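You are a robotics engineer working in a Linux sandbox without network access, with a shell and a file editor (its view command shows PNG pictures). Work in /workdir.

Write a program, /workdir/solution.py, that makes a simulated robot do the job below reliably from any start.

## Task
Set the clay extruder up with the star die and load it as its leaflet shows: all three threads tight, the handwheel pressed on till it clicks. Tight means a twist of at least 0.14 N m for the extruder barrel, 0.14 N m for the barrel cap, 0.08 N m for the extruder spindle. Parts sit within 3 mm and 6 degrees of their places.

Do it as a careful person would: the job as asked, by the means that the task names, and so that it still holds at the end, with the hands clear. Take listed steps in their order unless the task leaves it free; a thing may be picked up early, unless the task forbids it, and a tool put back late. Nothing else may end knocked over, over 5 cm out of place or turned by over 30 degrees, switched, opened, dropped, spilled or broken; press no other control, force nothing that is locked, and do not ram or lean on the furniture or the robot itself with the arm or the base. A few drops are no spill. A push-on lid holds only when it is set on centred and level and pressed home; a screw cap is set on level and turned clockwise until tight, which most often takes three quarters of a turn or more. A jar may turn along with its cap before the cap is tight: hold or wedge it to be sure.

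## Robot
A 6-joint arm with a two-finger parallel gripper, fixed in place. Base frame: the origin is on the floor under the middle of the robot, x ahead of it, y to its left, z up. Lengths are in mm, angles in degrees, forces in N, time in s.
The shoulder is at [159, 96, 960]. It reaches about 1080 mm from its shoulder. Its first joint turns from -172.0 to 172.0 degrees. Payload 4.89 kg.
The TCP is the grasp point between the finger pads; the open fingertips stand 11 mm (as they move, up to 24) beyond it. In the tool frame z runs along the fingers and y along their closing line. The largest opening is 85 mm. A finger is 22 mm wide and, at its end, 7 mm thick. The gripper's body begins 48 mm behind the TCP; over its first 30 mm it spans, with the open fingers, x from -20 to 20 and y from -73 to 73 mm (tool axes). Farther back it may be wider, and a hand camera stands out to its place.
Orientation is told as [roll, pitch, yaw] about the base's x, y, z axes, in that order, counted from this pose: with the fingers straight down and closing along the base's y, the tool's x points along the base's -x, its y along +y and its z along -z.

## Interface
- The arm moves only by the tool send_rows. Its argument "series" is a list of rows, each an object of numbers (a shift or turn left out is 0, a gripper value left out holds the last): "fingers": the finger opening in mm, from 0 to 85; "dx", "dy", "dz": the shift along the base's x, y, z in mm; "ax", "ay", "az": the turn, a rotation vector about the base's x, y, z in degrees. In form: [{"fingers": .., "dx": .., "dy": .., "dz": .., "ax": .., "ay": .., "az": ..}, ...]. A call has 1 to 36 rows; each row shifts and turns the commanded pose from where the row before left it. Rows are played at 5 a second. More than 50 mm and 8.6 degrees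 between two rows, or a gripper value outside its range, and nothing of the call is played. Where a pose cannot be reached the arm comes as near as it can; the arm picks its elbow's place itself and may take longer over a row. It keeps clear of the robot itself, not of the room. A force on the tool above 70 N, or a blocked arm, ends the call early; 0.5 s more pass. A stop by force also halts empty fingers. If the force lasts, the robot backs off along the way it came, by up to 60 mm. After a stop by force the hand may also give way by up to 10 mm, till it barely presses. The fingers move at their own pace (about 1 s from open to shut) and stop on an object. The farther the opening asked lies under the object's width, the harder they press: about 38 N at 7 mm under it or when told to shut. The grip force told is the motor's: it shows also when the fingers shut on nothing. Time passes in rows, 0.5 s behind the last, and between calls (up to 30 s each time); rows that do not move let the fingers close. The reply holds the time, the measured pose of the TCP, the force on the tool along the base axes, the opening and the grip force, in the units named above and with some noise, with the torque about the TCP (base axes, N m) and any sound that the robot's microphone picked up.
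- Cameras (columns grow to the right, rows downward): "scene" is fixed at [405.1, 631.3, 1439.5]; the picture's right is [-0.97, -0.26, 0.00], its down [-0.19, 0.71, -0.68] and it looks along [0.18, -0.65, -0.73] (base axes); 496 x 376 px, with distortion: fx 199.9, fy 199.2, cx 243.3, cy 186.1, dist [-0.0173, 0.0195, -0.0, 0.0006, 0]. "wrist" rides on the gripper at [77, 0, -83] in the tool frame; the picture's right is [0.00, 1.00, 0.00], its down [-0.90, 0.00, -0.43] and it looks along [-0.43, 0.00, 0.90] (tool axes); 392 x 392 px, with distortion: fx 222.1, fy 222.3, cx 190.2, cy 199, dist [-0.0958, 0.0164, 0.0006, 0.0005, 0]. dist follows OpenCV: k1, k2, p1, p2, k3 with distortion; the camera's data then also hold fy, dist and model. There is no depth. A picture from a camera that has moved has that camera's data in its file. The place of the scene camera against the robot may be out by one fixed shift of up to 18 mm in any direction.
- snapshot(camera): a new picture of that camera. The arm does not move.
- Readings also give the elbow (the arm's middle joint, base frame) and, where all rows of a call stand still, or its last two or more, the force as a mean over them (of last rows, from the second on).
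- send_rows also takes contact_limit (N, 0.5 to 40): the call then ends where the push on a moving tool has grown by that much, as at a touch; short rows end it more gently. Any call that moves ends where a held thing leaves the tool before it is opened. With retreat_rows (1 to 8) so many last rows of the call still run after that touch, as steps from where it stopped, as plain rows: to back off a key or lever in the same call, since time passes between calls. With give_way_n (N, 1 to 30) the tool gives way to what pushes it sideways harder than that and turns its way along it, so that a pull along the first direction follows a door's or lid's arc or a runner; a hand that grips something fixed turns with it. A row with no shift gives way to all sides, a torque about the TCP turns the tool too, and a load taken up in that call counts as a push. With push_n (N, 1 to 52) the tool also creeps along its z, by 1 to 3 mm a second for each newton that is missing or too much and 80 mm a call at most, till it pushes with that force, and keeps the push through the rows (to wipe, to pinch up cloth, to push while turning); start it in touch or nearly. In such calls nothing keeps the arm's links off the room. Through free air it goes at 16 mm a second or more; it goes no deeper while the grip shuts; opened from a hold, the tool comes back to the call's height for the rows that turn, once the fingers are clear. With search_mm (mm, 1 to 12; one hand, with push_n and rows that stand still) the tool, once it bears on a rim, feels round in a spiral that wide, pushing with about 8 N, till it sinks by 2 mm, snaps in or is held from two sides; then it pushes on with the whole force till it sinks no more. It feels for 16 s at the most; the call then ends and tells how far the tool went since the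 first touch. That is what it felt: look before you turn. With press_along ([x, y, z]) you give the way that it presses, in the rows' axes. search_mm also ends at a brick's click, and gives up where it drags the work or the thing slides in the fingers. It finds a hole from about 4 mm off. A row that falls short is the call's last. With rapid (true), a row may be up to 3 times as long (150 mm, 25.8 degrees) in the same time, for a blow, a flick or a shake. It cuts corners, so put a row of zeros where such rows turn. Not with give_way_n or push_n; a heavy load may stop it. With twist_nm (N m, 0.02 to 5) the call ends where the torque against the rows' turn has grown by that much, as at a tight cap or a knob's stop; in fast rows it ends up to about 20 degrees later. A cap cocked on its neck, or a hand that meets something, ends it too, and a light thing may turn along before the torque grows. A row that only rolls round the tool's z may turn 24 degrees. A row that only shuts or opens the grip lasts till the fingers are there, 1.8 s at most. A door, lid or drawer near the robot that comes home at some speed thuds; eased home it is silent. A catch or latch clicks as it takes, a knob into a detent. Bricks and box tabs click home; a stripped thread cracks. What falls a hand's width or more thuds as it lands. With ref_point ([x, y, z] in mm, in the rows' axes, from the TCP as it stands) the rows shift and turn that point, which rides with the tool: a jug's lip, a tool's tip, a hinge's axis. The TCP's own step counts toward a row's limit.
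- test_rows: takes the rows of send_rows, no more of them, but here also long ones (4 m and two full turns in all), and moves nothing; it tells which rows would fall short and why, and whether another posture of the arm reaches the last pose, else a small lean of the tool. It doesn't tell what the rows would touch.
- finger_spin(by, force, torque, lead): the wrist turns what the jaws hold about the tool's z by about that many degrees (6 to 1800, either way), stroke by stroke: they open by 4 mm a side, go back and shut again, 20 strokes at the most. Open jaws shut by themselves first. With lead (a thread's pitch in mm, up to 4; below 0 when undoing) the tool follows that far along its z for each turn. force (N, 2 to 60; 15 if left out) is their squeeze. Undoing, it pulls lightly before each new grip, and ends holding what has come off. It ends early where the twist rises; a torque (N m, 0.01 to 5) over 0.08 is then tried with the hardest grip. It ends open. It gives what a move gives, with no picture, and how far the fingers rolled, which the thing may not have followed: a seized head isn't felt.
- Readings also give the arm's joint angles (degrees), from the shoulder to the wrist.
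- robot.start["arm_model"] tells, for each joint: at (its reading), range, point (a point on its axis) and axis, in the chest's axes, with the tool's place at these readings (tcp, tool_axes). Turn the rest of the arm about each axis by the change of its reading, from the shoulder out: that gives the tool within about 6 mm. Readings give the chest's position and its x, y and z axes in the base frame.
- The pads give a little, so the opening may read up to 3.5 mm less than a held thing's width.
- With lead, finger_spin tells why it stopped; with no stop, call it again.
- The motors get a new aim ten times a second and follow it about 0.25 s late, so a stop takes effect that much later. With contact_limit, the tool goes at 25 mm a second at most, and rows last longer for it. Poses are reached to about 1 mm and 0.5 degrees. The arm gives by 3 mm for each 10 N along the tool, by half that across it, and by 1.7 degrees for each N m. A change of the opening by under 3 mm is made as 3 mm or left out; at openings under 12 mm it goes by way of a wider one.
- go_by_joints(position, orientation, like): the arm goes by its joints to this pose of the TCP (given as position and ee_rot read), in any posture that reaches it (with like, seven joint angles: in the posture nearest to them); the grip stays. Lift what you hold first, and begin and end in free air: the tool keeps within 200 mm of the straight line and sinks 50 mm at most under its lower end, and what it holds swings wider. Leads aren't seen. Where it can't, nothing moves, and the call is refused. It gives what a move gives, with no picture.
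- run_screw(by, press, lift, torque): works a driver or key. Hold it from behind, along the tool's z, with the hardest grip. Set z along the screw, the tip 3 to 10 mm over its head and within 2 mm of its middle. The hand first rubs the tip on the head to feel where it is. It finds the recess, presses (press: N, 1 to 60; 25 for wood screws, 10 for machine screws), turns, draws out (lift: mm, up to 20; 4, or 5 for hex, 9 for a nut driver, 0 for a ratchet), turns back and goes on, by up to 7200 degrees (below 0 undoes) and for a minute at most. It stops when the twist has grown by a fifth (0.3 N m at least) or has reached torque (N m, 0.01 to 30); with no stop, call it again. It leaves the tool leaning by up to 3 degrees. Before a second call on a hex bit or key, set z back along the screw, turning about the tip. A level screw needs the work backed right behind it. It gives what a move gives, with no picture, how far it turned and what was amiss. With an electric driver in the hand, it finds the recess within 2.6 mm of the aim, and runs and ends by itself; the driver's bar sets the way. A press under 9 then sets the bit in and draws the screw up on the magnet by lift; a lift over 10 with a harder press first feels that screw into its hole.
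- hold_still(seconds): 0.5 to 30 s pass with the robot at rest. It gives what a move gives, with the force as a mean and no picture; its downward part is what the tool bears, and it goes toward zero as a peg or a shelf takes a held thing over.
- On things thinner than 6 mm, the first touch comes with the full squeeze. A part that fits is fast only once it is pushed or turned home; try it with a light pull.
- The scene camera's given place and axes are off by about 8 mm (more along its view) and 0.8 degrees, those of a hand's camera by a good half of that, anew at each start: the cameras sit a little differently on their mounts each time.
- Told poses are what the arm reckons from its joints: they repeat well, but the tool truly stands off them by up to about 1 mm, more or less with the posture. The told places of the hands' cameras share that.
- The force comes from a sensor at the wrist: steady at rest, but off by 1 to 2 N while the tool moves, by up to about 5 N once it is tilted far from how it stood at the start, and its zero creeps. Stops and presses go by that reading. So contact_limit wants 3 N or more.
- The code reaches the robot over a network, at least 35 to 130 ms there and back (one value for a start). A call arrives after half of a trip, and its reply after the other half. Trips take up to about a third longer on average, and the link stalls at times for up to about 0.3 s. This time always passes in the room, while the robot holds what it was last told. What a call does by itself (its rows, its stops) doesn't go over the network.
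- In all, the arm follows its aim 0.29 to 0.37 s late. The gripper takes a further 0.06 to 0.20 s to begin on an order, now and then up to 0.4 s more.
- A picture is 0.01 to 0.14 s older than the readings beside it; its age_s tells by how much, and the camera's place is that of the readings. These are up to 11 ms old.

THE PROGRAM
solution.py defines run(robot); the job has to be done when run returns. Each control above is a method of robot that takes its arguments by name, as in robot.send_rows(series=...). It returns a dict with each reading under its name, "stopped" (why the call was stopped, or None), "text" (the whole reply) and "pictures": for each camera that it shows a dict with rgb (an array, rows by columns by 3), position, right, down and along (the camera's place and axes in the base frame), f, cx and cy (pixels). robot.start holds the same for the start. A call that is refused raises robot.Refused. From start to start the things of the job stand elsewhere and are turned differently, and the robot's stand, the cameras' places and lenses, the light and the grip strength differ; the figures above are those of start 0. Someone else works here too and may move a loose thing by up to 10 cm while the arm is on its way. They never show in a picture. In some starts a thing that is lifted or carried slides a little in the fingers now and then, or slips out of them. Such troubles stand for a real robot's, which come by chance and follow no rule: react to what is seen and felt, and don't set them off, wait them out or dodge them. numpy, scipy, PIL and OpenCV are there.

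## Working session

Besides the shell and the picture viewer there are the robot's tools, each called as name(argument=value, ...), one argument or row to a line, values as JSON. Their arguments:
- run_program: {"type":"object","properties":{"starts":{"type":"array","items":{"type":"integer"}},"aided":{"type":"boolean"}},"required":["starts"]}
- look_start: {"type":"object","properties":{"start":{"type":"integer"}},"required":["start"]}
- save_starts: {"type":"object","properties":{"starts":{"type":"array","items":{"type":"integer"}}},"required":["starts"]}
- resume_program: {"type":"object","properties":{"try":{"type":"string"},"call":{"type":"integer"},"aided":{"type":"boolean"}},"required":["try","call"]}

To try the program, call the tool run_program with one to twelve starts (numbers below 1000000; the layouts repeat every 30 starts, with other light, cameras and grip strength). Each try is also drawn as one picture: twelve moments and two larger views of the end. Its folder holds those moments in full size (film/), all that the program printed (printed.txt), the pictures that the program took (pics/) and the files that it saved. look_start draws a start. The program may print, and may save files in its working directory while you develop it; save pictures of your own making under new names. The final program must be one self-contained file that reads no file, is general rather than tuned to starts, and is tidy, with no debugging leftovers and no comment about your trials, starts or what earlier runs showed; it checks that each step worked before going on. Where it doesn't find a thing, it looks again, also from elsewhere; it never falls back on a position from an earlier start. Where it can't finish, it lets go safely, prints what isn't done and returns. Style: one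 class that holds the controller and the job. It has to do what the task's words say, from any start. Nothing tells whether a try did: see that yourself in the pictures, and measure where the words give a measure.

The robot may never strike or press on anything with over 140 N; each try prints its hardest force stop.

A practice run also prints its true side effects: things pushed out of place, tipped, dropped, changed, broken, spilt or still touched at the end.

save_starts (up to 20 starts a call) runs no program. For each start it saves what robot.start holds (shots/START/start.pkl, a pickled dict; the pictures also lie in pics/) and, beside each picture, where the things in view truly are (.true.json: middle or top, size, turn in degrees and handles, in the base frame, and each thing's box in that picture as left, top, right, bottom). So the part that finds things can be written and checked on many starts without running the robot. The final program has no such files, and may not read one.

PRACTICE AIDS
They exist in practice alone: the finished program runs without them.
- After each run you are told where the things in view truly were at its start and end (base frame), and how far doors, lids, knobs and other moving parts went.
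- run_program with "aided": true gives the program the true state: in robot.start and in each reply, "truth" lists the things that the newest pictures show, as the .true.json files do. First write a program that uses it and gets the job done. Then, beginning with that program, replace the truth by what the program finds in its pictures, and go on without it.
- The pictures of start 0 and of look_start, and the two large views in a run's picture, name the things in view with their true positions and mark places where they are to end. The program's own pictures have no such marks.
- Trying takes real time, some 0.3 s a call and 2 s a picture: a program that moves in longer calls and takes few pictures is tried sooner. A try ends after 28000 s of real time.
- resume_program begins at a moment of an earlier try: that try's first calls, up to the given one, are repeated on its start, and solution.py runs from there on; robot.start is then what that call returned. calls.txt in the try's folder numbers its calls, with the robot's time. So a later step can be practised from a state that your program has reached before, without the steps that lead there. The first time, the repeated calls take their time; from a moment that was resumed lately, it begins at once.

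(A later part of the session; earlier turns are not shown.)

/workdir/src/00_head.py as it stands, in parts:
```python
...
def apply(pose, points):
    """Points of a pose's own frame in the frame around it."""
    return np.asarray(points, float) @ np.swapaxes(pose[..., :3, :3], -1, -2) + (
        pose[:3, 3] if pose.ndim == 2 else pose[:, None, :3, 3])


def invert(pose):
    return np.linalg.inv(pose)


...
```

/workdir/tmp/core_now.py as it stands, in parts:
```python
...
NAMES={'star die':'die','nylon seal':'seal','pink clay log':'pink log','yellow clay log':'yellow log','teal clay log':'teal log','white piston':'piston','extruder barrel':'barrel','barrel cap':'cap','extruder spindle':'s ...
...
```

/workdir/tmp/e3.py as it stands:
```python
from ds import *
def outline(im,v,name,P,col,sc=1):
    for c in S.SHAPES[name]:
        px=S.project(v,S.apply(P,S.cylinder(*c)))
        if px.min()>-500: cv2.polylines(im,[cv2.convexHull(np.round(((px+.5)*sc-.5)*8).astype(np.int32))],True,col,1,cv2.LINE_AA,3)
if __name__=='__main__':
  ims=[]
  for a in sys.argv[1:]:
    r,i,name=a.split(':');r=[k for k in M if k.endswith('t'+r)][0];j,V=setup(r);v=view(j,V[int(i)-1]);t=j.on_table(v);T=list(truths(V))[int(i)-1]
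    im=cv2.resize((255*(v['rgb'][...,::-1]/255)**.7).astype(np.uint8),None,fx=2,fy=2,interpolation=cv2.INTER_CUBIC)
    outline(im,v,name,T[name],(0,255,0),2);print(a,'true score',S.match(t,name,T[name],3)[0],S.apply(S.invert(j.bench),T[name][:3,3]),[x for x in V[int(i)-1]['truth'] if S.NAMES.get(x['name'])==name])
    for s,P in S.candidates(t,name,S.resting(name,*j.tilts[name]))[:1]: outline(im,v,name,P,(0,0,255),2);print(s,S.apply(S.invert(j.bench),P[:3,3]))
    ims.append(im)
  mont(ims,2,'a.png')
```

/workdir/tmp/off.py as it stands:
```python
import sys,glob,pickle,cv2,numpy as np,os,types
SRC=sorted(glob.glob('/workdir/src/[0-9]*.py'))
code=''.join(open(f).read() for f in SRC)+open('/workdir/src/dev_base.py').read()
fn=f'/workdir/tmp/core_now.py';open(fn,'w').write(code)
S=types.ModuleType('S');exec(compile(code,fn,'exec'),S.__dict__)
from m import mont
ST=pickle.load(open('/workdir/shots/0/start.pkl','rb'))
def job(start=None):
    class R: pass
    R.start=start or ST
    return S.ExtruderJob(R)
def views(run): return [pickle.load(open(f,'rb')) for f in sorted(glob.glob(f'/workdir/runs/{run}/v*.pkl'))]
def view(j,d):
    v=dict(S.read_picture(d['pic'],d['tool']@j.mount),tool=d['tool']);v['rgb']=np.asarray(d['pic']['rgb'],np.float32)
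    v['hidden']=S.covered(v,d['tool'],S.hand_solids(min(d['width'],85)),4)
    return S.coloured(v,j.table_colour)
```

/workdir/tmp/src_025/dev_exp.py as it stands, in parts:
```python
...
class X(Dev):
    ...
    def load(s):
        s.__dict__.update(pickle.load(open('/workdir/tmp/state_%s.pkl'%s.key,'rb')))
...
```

```bash
cd /workdir; python tmp/st.py 030 | cut -c1-2200; for s in 69 80; do echo "--- $s"; grep -n -B4 -A1 'slipped' runs/030_start$s/log.txt | cut -c1-200; done; grep -h '^ survey' runs/030_start68/log.txt runs/025_start38/log.txt runs/030_start69/log.txt
```

```text
030_start68 25  hover barrel err[ 1.2 -0.5 -2. ] ang1 dtilt-1
030_start69 59 !! #265 spindle the spindle slipped out of the fingers
030_start69 67 !! #291 spindle the spindle slipped out of the fingers
030_start72 15 !! #42 die the fingers did not close on the die
030_start72 29 !! #106 barrel the barrel slipped out of the fingers
030_start72 56  hover yellow log err[0.2 0.  2.2] ang0 dtilt0
030_start72 75 !! #314 spindle the spindle slipped out of the fingers
030_start73 21  hover seal err[-0.8 -0.1  1.8] ang0 dtilt0
030_start74 36  located barrel at [-118.   62.   45.] err[0.7 1.7 0. ] ang0 dtilt0 tilt 0 score 0.42
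030_start74 38  lifted barrel err[1.2 1.7 0.4] ang0 dtilt0
030_start74 39  hover barrel err[-0.   2.4  0.3] ang0 dtilt0
030_start75 24  lifted barrel err[-0.5 -1.8  0. ] ang2 dtilt-0
030_start75 29  located barrel at [ 37. 117.  21.] err[ 0.3 -1.7  0.9] ang33 dtilt-0 tilt 96 score 0.60
030_start75 teal log search  in row 3: it sank and bears again, or is held from two sides; the commanded pose is now the measured one
030_start75 piston search  in row 3: it sank and bears again, or is held from two sides; the commanded pose is now the measured one
030_start78 spindle search    #297 t826 {'push_n': 8, 'search_mm': 4, 'press_along': [0, 0, -1], 'n': 3} p[151.   25.4  61. ] F[-0.7, 3.6, 8.6] Tz0.09 w26.0 
030_start79 16  lifted die err[ 1.2 -1.8 -0.2] ang0 dtilt0
030_start79 20 !! #64 seal the seal slipped out of the fingers
030_start79 30 !! #106 barrel the barrel slipped out of the fingers
030_start79 76  hover cap err[ 0.9 -0.2  5.4] ang0 dtilt0
030_start79 cap search  in row 3: it sank and bears again, or is held from two sides; the commanded pose is now the measured one
030_start79 76 !! #306 cap the cap does not go in
030_start79 87 !! #375 spindle the spindle slipped out of the fingers
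030_start79 103 !! #472 handwheel the handwheel slipped out of the fingers
030_start80 45 !! #189 teal log the teal log slipped out of the fingers
030_start81 pink log search  in row 3: it sank and bears again, or is held from two sides; the commanded pose is now the measured one
030_start81 yellow log search  in row 3: it sank and bears again, or is held from two sides; the commanded pose is now the measured one
030_start81 piston search  in row 3: it sank and bears again, or is held from two sides; the commanded pose is now the measured one
feel 56.0 12 [-0.9 -0.4  0.2] | w die28 13 [27.5 27.8 28.1] | foot die 12 [52.4 52.9 53.2] | feel 65.7 12 [-0.2 -0.   0.2] | w seal28 13 [27.3 27.8 28.1] | foot seal 12 [62.3 62.7 64. ] | feel 72 12 [-0.2  0.   0.4] | w barrel31 28 [30. 31. 32.] | foot barrel 12 [54.3 54.6 54.8] | wrench barrel 12 [1. 1. 1.] | feel 140 58 [-0.3  0.1  0.5] | w pink log21.2 12 [21.1 21.2 21.3] | foot pink log 12 [130.7 132.  132.9] | in pink log 12 [1. 1. 1.] | w yellow log21.2 13 [20.7 21.1 21.3] | foot yellow log 12 [130.6 131.8 132.5] | in yellow log 12 [1. 1. 1.] | w teal log21.2 12 [20.8 21.2 21.3] | foot teal log 11 [131.3 132.4 133.5] | in teal log 11 [0.8 0.9 1. ] | w piston22 11 [21.5 21.7 22.1] | foot piston 11 [131.3 133.5 134.9] | in piston 11 [1.1 1.2 1.2] | w cap41 14 [40.8 41.4 42. ] | foot cap 12 [133.8 135.  139.3] | wrench cap 11 [1. 1. 1.] | feel 150 12 [-0.2  0.3  4.1] | w spindle26 27 [25.2 25.6 26. ] | foot spindle 10 [141.5 141.7 142. ] | wrench spindle 30 [0.  0.3 1. ] | feel 188 10 [-0.1  0.2  0.4] | w handwheel48 12 [47.6 48.2 48.5] | foot handwheel 10 [189.2 189.5 189.8] | feel 209 20 [-0.1  0.8  1.5] | w spindle7.6 2 [7.2 7.3 7.5] | 
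--- 69
337-   #263 t741 {'contact_limit': 6, 'n': 11} p[197.2 108.1  28.3] F[-0.1, 1.8, 1.4] Tz-0.06 w45.5 
338-   #264 t743 {'n': 1, 'fingers': 16.0} p[197.3 108.1  28.4] F[0.0, 1.6, 1.5] Tz-0.06 w26.0 
339- grip spindle (26, 46.5, 40) lean -44 in [-25.81  -0.    48.24] w 26.0
340-   #265 t745 {'contact_limit': 15, 'n': 10} p[197.9 108.   65.6] F[-0.3, 2.4, 0.8] Tz-0.13 w15.6 stopped in row 7: the held thing left the tool; the commanded pose is now the measured one
341:!! #265 spindle the spindle slipped out of the fingers
342-   #266 t747 {'n': 8} p[197.9 108.  115.7] F[-0.1, 1.8, 0.3] Tz-0.09 w15.6 
--
368-   #289 t814 {'contact_limit': 15, 'n': 10} p[220.1 152.7  66.2] F[-0.5, 2.5, -0.5] Tz-0.25 w7.5 
369-  view 67 #290 lifted spindle
370- lifted spindle err[0.4 0.7 1. ] ang87 dtilt-0
371-   #291 t816 {'n': 36} p[219.9 152.9 165. ] F[-1.0, 2.9, -0.4] Tz-0.31 w0.0 stopped in row 6: the held thing left the tool; the commanded pose is now the measured one
372:!! #291 spindle the spindle slipped out of the fingers
373-   #292 t818 {'n': 8} p[220.  153.1 215.4] F[-1.2, 2.5, -0.2] Tz-0.28 w0.0 
--- 80
245-   #187 t508 {'contact_limit': 15, 'n': 10} p[-202.4  184.9   78.9] F[-0.3, 0.2, 0.0] Tz-0.01 w21.1 
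246-  view 45 #188 lifted teal log
247- lifted teal log err[-0.4 -0.5  0.3] ang0 dtilt0
248-   #189 t510 {'n': 20} p[-190.6  178.1  152.9] F[-0.2, 0.8, 0.1] Tz0.0 w15.9 heard: thud stopped in row 6: the held thing left the tool; the commanded pose is now the measured one
249:!! #189 teal log the teal log slipped out of the fingers
250-   #190 t512 {'n': 8} p[-190.6  178.1  203.4] F[-0.3, 0.4, 0.2] Tz0.0 w18.9 
 survey touch -0.30 leaflet 205 -10 missing set()
 survey touch 0.00 leaflet 205 -9 missing set()
 survey touch -0.90 leaflet 226 4 missing set()
```

View /workdir/runs/030_start80/film.png

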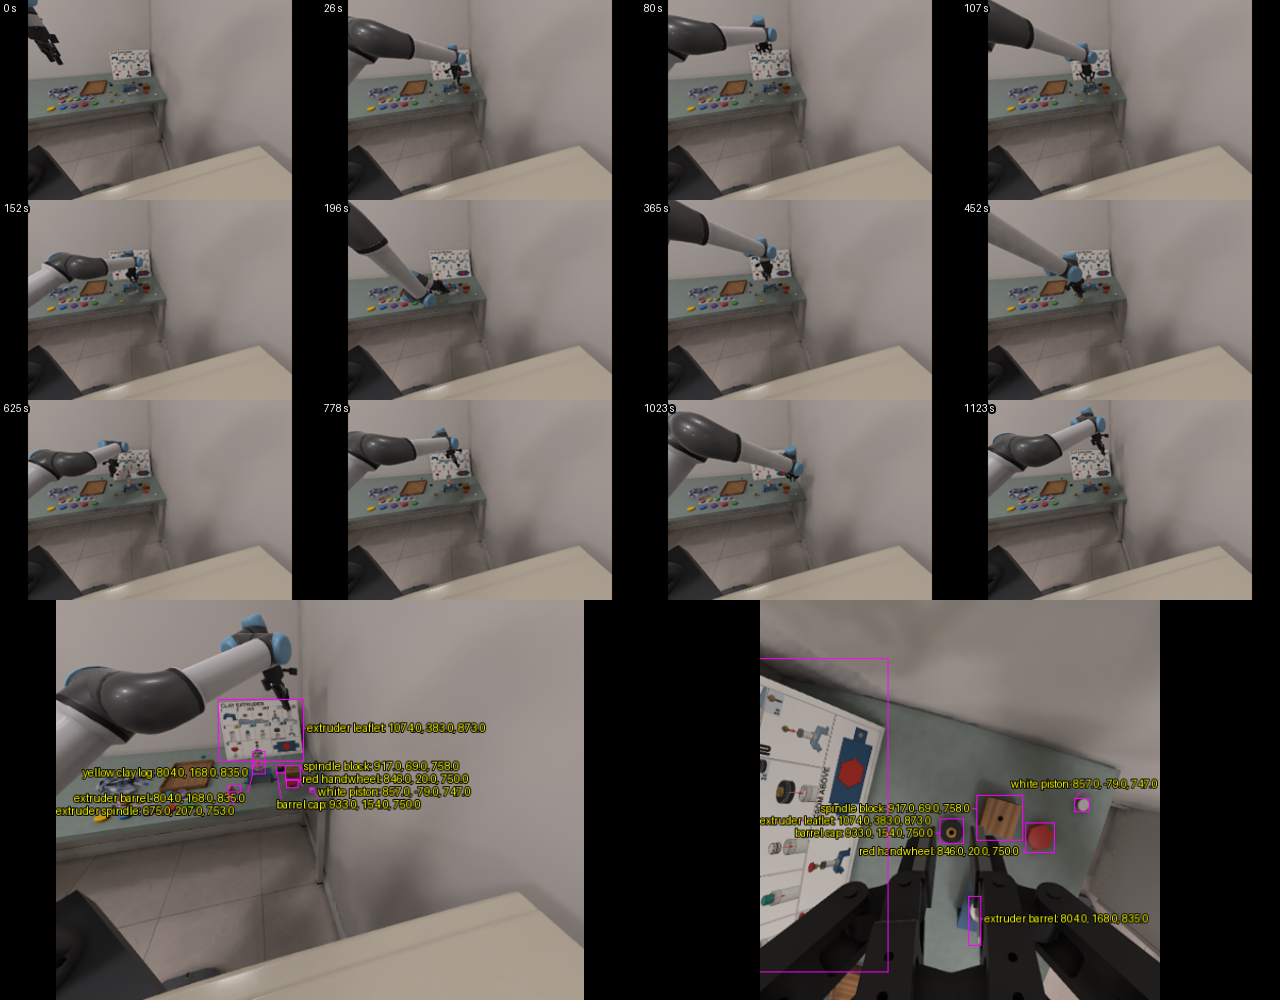

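View /workdir/runs/030_start69/film.png

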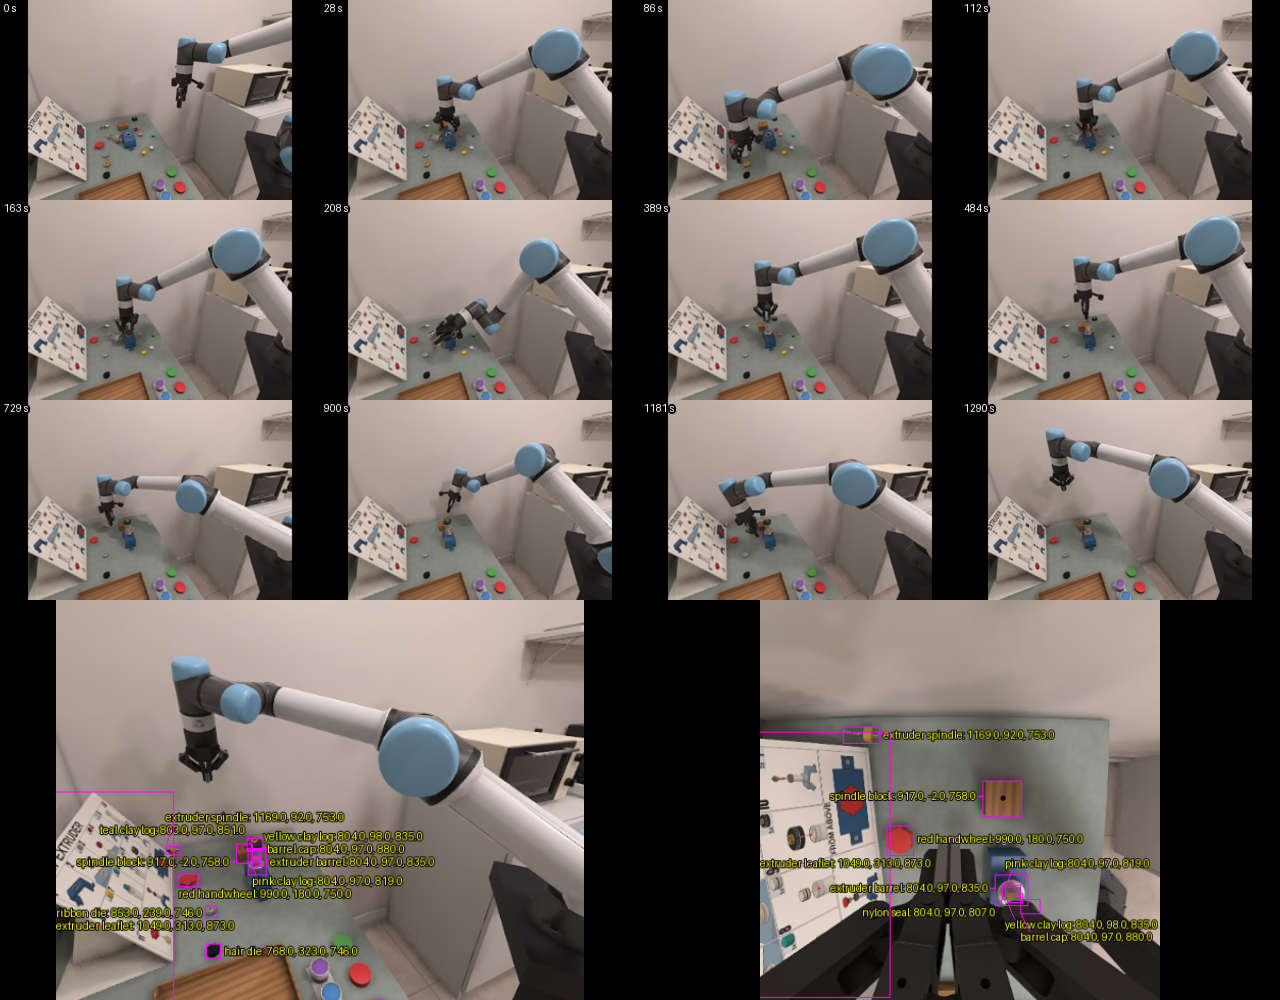

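```bash
cd /workdir/tmp; cat > w1.py <<'E'
from r1 import *
run,name,a,b=sys.argv[1],sys.argv[2],int(sys.argv[3]),int(sys.argv[4])
for i in range(a,b):
    d=pickle.load(open(f'/workdir/runs/{run}/v{i:03d}.pkl','rb'))
    for x in d['truth']:
        if S.NAMES.get(x['name'],'').startswith(name): print(i,d['tag'],S.apply(S.invert(d['bench']),x['centre']).round(),x['tilt'],x['yaw'])
E
python w1.py 030_start80 teal 43 70; python w1.py 030_start69 spindle 57 76; python r1.py 1.6 3 030_start80:45 030_start80:46 030_start80:50 030_start69:66 030_start69:68 030_start69:71
```

```text
43 locate teal log [-202.  186.    8.] 0 130.0
44 pick teal log [-202.  186.    8.] 0 130.0
45 lifted teal log [-202.  186.   52.] 0 130.0
46 locate teal log [-306.  319.    8.] 180 -2.0
50 locate teal log [-306.  319.    8.] 180 -2.0
53 locate teal log [-306.  319.    8.] 180 -2.0
63 locate teal log [-306.  319.    8.] 180 -2.0
69 locate teal log [-306.  319.    8.] 180 -2.0
57 locate spindle [193. 128.  13.] 90 55.0
58 pick spindle [193. 128.  13.] 90 55.0
59 pick spindle [193. 128.  13.] 90 55.0
60 locate spindle [244. 176.  13.] 90 149.0
61 locate spindle [244. 176.  13.] 90 149.0
62 locate spindle [244. 176.  13.] 90 149.0
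63 locate spindle [244. 176.  13.] 90 149.0
64 locate spindle [244. 176.  13.] 90 149.0
65 pick spindle [244. 176.  13.] 90 149.0
66 pick spindle [244. 176.  13.] 90 149.0
67 lifted spindle [232. 150.  46.] 90 147.0
68 locate spindle [260. 255.  13.] 90 128.0
69 locate spindle [260. 255.  13.] 90 128.0
70 locate spindle [260. 255.  13.] 90 128.0
71 locate spindle [260. 255.  13.] 90 128.0
72 locate spindle [260. 255.  13.] 90 128.0
73 locate spindle [260. 255.  13.] 90 128.0
74 locate spindle [260. 255.  13.] 90 128.0
75 locate spindle [260. 255.  13.] 90 128.0
```

View /workdir/tmp/a.png

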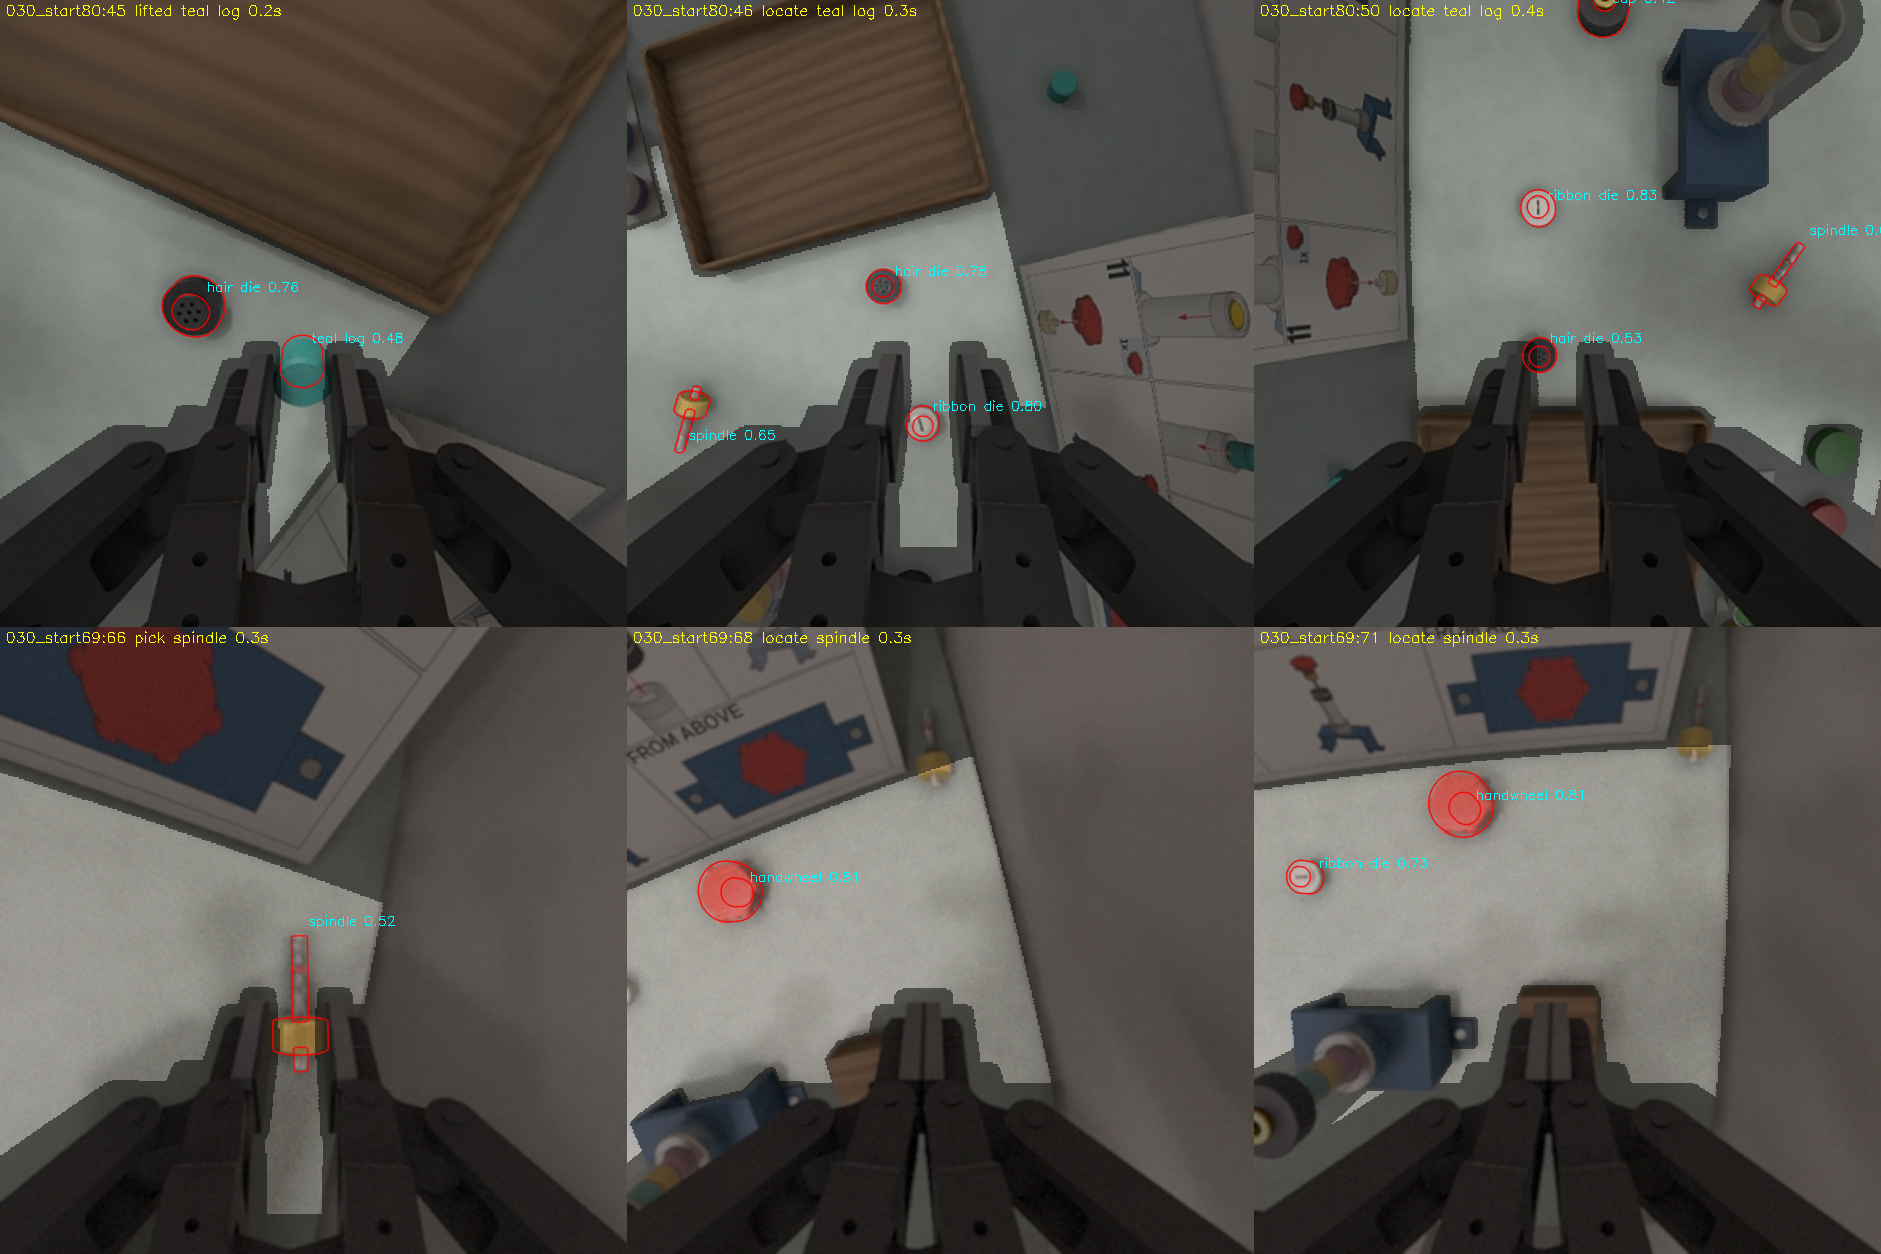

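```bash
cd /workdir; n=$(grep -n 'hover cap' runs/030_start79/log.txt | head -1| cut -d: -f1); sed -n "$((n-4)),$((n+42))p" runs/030_start79/log.txt | cut -c1-150; echo; n=$(grep -n 'nudge yellow' runs/030_start78/log.txt | head -1| cut -d: -f1); sed -n "$((n-1)),$((n+48))p" runs/030_start78/log.txt | grep -v "{'n'" | cut -c1-150; python - <<'E'
import json,glob
for n in ('extruder leaflet','wooden tray','tea towel','clay tub strip','spindle block'):
    for f in sorted(glob.glob('/workdir/shots/*/pics/*.true.json')):
        t=json.load(open(f));t=t if isinstance(t,list) else t.get('things',t)
        m=[x for x in t if x['name']==n]
        if m: print(str(m[0])[:330]);break
E
```

```text
 lifted cap err[1.1 0.1 0.3] ang0 dtilt0
   #274 t743 {'n': 14} p[   0.5 -120.8   51.8] F[0.6, -0.1, -0.7] Tz-0.01 w40.8 
   #275 t744 {'n': 4} p[   0.2 -120.7   36.7] F[0.8, 0.1, -0.1] Tz-0.03 w40.8 
   #276 t746 {'n': 3} p[  -0.4 -120.5   36.5] F[0.4, 0.0, 0.0] Tz0.0 w40.8 
  view 69 #277 hover cap
 hover cap err[-0.1 -0.9 -0.4] ang0 dtilt0
   #278 t749 {'contact_limit': 4, 'n': 13} p[  -0.5 -120.2   26.9] F[0.6, -0.3, 2.1] Tz-0.01 w40.8 
   #279 t751 {'n': 1, 'fingers': 54.8} p[  -0.2 -120.5   25.8] F[0.9, 0.1, 0.4] Tz-0.02 w54.8 
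   #280 t753 {'n': 6} p[  -0.6 -120.3   57.8] F[0.5, 0.0, -0.7] Tz-0.04 w54.8 
   #281 t755 {'n': 8} p[  79.4 -106.4   52.2] F[0.6, 0.3, 0.2] Tz-0.03 w54.8 
  view 70 #282 locate cap
   #283 t760 {'n': 17} p[   8.1 -147.4  123.1] F[0.7, 0.3, -1.2] Tz-0.03 w54.8 
  view 71 #284 locate cap
   #285 t765 {'n': 20} p[  27.6 -112.   123.1] F[0.2, 0.2, -1.1] Tz-0.01 w54.8 
  view 72 #286 locate cap
   #287 t771 {'n': 25} p[ -20.4 -100.2  123.2] F[0.2, -0.7, 0.1] Tz0.02 w54.8 
  view 73 #288 locate cap
 located cap at [  -0. -120.   10.] err[ 0.  -0.8 -0. ] ang0 dtilt0 tilt 0 score 0.60
   #289 t778 {'n': 24} p[   0.7 -119.7   71.5] F[0.3, 0.4, 0.2] Tz-0.01 w54.8 
   #290 t779 {'n': 1, 'fingers': 61.0} p[   0.7 -119.7   71.5] F[0.3, 0.6, 0.2] Tz-0.01 w60.8 
  view 74 #291 pick cap
   #292 t781 {'n': 5} p[   0.3 -120.4   48.5] F[0.6, 0.0, 0.7] Tz0.01 w60.8 
   #293 t783 {'n': 3} p[   0.2 -120.3   48.6] F[0.6, 0.0, 0.5] Tz0.01 w60.8 
   #294 t786 {'contact_limit': 6, 'n': 11} p[   0.  -120.    27.6] F[0.6, 0.1, 0.7] Tz0.02 w60.8 
   #295 t787 {'n': 1, 'fingers': 31.0} p[   0.  -119.9   27.7] F[0.9, 0.2, 0.8] Tz0.02 w40.8 
 grip cap (41, 10, 4) lean 0 in [ 0.7 -0.  27.7] w 40.8
   #296 t790 {'contact_limit': 15, 'n': 10} p[  -0.7 -120.3   72.1] F[0.3, 0.0, -0.6] Tz-0.02 w40.8 
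  view 75 #297 lifted cap
 lifted cap err[0.8 0.  0.4] ang0 dtilt0
   #298 t795 {'n': 17} p[  0.4   0.6 189.2] F[0.2, 0.1, -0.1] Tz-0.02 w38.8 
   #299 t796 {'n': 4} p[  0.6   1.2 174.1] F[0.3, 0.0, 0.4] Tz0.03 w38.8 
   #300 t798 {'n': 3} p[  0.6   1.2 174.1] F[0.4, -0.1, 0.5] Tz0.03 w38.8 
   #301 t799 {'n': 3} p[  0.2   0.1 174.1] F[0.4, 0.0, -0.1] Tz0.0 w38.8 
  view 76 #302 hover cap
 hover cap err[ 0.9 -0.2  5.4] ang0 dtilt0
   #303 t802 {'contact_limit': 4, 'n': 17} p[  0.2   0.5 167.5] F[3.0, 0.3, 0.3] Tz-0.01 w38.8 stopped in row 8: the force on the tool changed by as m
   #304 t805 {'push_n': 8, 'n': 10} p[  0.7   0.1 167.3] F[0.9, 1.7, 7.1] Tz0.03 w38.8 
   #305 t810 {'push_n': 10, 'search_mm': 4, 'n': 3} p[  0.6  -0.  167.3] F[2.2, -0.1, 0.6] Tz0.03 w38.8 stopped in row 3: it sank and bears again, or 
   #306 t812 {'push_n': 8, 'n': 10} p[  0.6  -0.8 167. ] F[0.1, 2.4, 8.8] Tz0.02 w38.8 
 set in cap foot 139.3
!! #306 cap the cap does not go in
   #307 t815 {'contact_limit': 20, 'n': 14} p[  0.7  -0.7 167.1] F[-1.2, 2.5, -5.0] Tz-0.01 w38.8 stopped in row 10: the force on the tool changed by 
   #308 t817 {'contact_limit': 20, 'n': 14} p[  0.6  -0.7 167.1] F[0.2, 1.1, 0.4] Tz0.0 w38.8 stopped in row 9: the force on the tool changed by as mu
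   #309 t819 {'n': 1, 'fingers': 52.8} p[  0.7  -0.7 166.6] F[0.2, 0.1, 0.0] Tz0.0 w53.2 
   #310 t821 {'n': 6} p[  0.3  -0.6 197.5] F[0.5, 0.1, -0.6] Tz-0.03 w53.2 
   #311 t823 {'n': 7} p[  0.2  -0.  244.2] F[0.4, 0.1, -0.5] Tz-0.02 w53.2 
== fit_next cap #311 t823 real 1009

 located yellow log at [238. -27.   8.] err[0.4 0.1 0. ] ang0 dtilt0 tilt 0 score 0.60
 nudge yellow log
   #157 t442 {'contact_limit': 3, 'n': 27} p[236.6 -33.   41.7] F[0.6, -1.3, 0.8] Tz0.05 w0.0 stopped in row 22: the force on the tool changed by as m
   #158 t446 {'push_n': 4, 'press_along': [0, 0, -1], 'n': 17} p[225.6 -58.8  35.8] F[-0.5, -1.5, 3.5] Tz0.05 w0.0 
  view 39 #161 locate yellow log
  view 40 #163 locate yellow log
  view 41 #165 locate yellow log
  view 42 #167 locate yellow log
  view 43 #169 locate yellow log
 located yellow log at [239. -25.   8.] err[0.1 0.7 0. ] ang0 dtilt0 tilt 0 score 0.60
 nudge yellow log
   #172 t479 {'contact_limit': 3, 'n': 27} p[233.2 -21.8  39.8] F[0.6, -0.5, 0.2] Tz-0.01 w0.0 stopped in row 23: the force on the tool changed by as 
   #173 t483 {'push_n': 4, 'press_along': [0, 0, -1], 'n': 17} p[223.6 -47.5  39.8] F[2.3, 0.0, 3.4] Tz-0.02 w0.0 
  view 44 #176 locate yellow log
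  view 45 #178 locate yellow log
  view 46 #180 locate yellow log
  view 47 #182 locate yellow log
  view 48 #184 locate yellow log
 located yellow log at [229. -50.   8.] err[0.5 0.1 0. ] ang0 dtilt0 tilt 0 score 0.60
  view 49 #187 pick yellow log
   #189 t522 {'contact_limit': 6, 'n': 11} p[228.7 -50.   34.2] F[-0.4, -1.1, -0.1] Tz0.0 w41.2 
 grip yellow log (21.2, 13, 9) lean 0 in [-0.51 -0.   34.2 ] w 20.7
   #191 t526 {'contact_limit': 15, 'n': 10} p[228.9 -49.8  78.4] F[0.3, -0.9, -0.6] Tz-0.03 w20.7 
  view 50 #192 lifted yellow log
 lifted yellow log err[0.4 0.8 0.2] ang0 dtilt0
  view 51 #195 hover yellow log
 hover yellow log err[0.4 0.3 0. ] ang0 dtilt0
   #196 t536 {'contact_limit': 4, 'n': 19} p[ -1.   -0.2 165.6] F[-0.5, -0.8, 0.5] Tz0.0 w20.7 
{'name': 'wooden tray', 'centre': [687.0, 376.0, 752.0], 'size': [190.0, 245.0, 25.0], 'yaw': -45.0, 'tilt': 0, 'foot_top_z': [740.0, 765.0], 'box': [153, 279, 238, 339]}
{'name': 'tea towel', 'centre': [480.0, 553.0, 756.0], 'corners': [[496.0, 659.0, 753.0], [398.0, 579.0, 753.0], [458.0, 450.0, 757.0], [606.0, 529.0, 752.0]], 'top_z': 799.0, 'own_corners': [[457.0, 584.0, 741.0], [458.0, 450.0, 757.0], [526.0, 464.0, 741.0], [469.0, 660.0, 742.0]], 'lies_open': 0.29, 'box': [107, 339, 187, 381
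{'name': 'clay tub strip', 'centre': [496.0, 320.0, 755.0], 'size': [256.0, 44.0, 30.0], 'yaw': -45.0, 'tilt': 0, 'foot_top_z': [740.0, 770.0], 'box': [206, 305, 252, 378]}
{'name': 'spindle block', 'centre': [811.0, 33.0, 758.0], 'size': [60.0, 60.0, 37.0], 'yaw': -45.0, 'tilt': 0, 'foot_top_z': [740.0, 777.0], 'box': [324, 197, 343, 215]}
```

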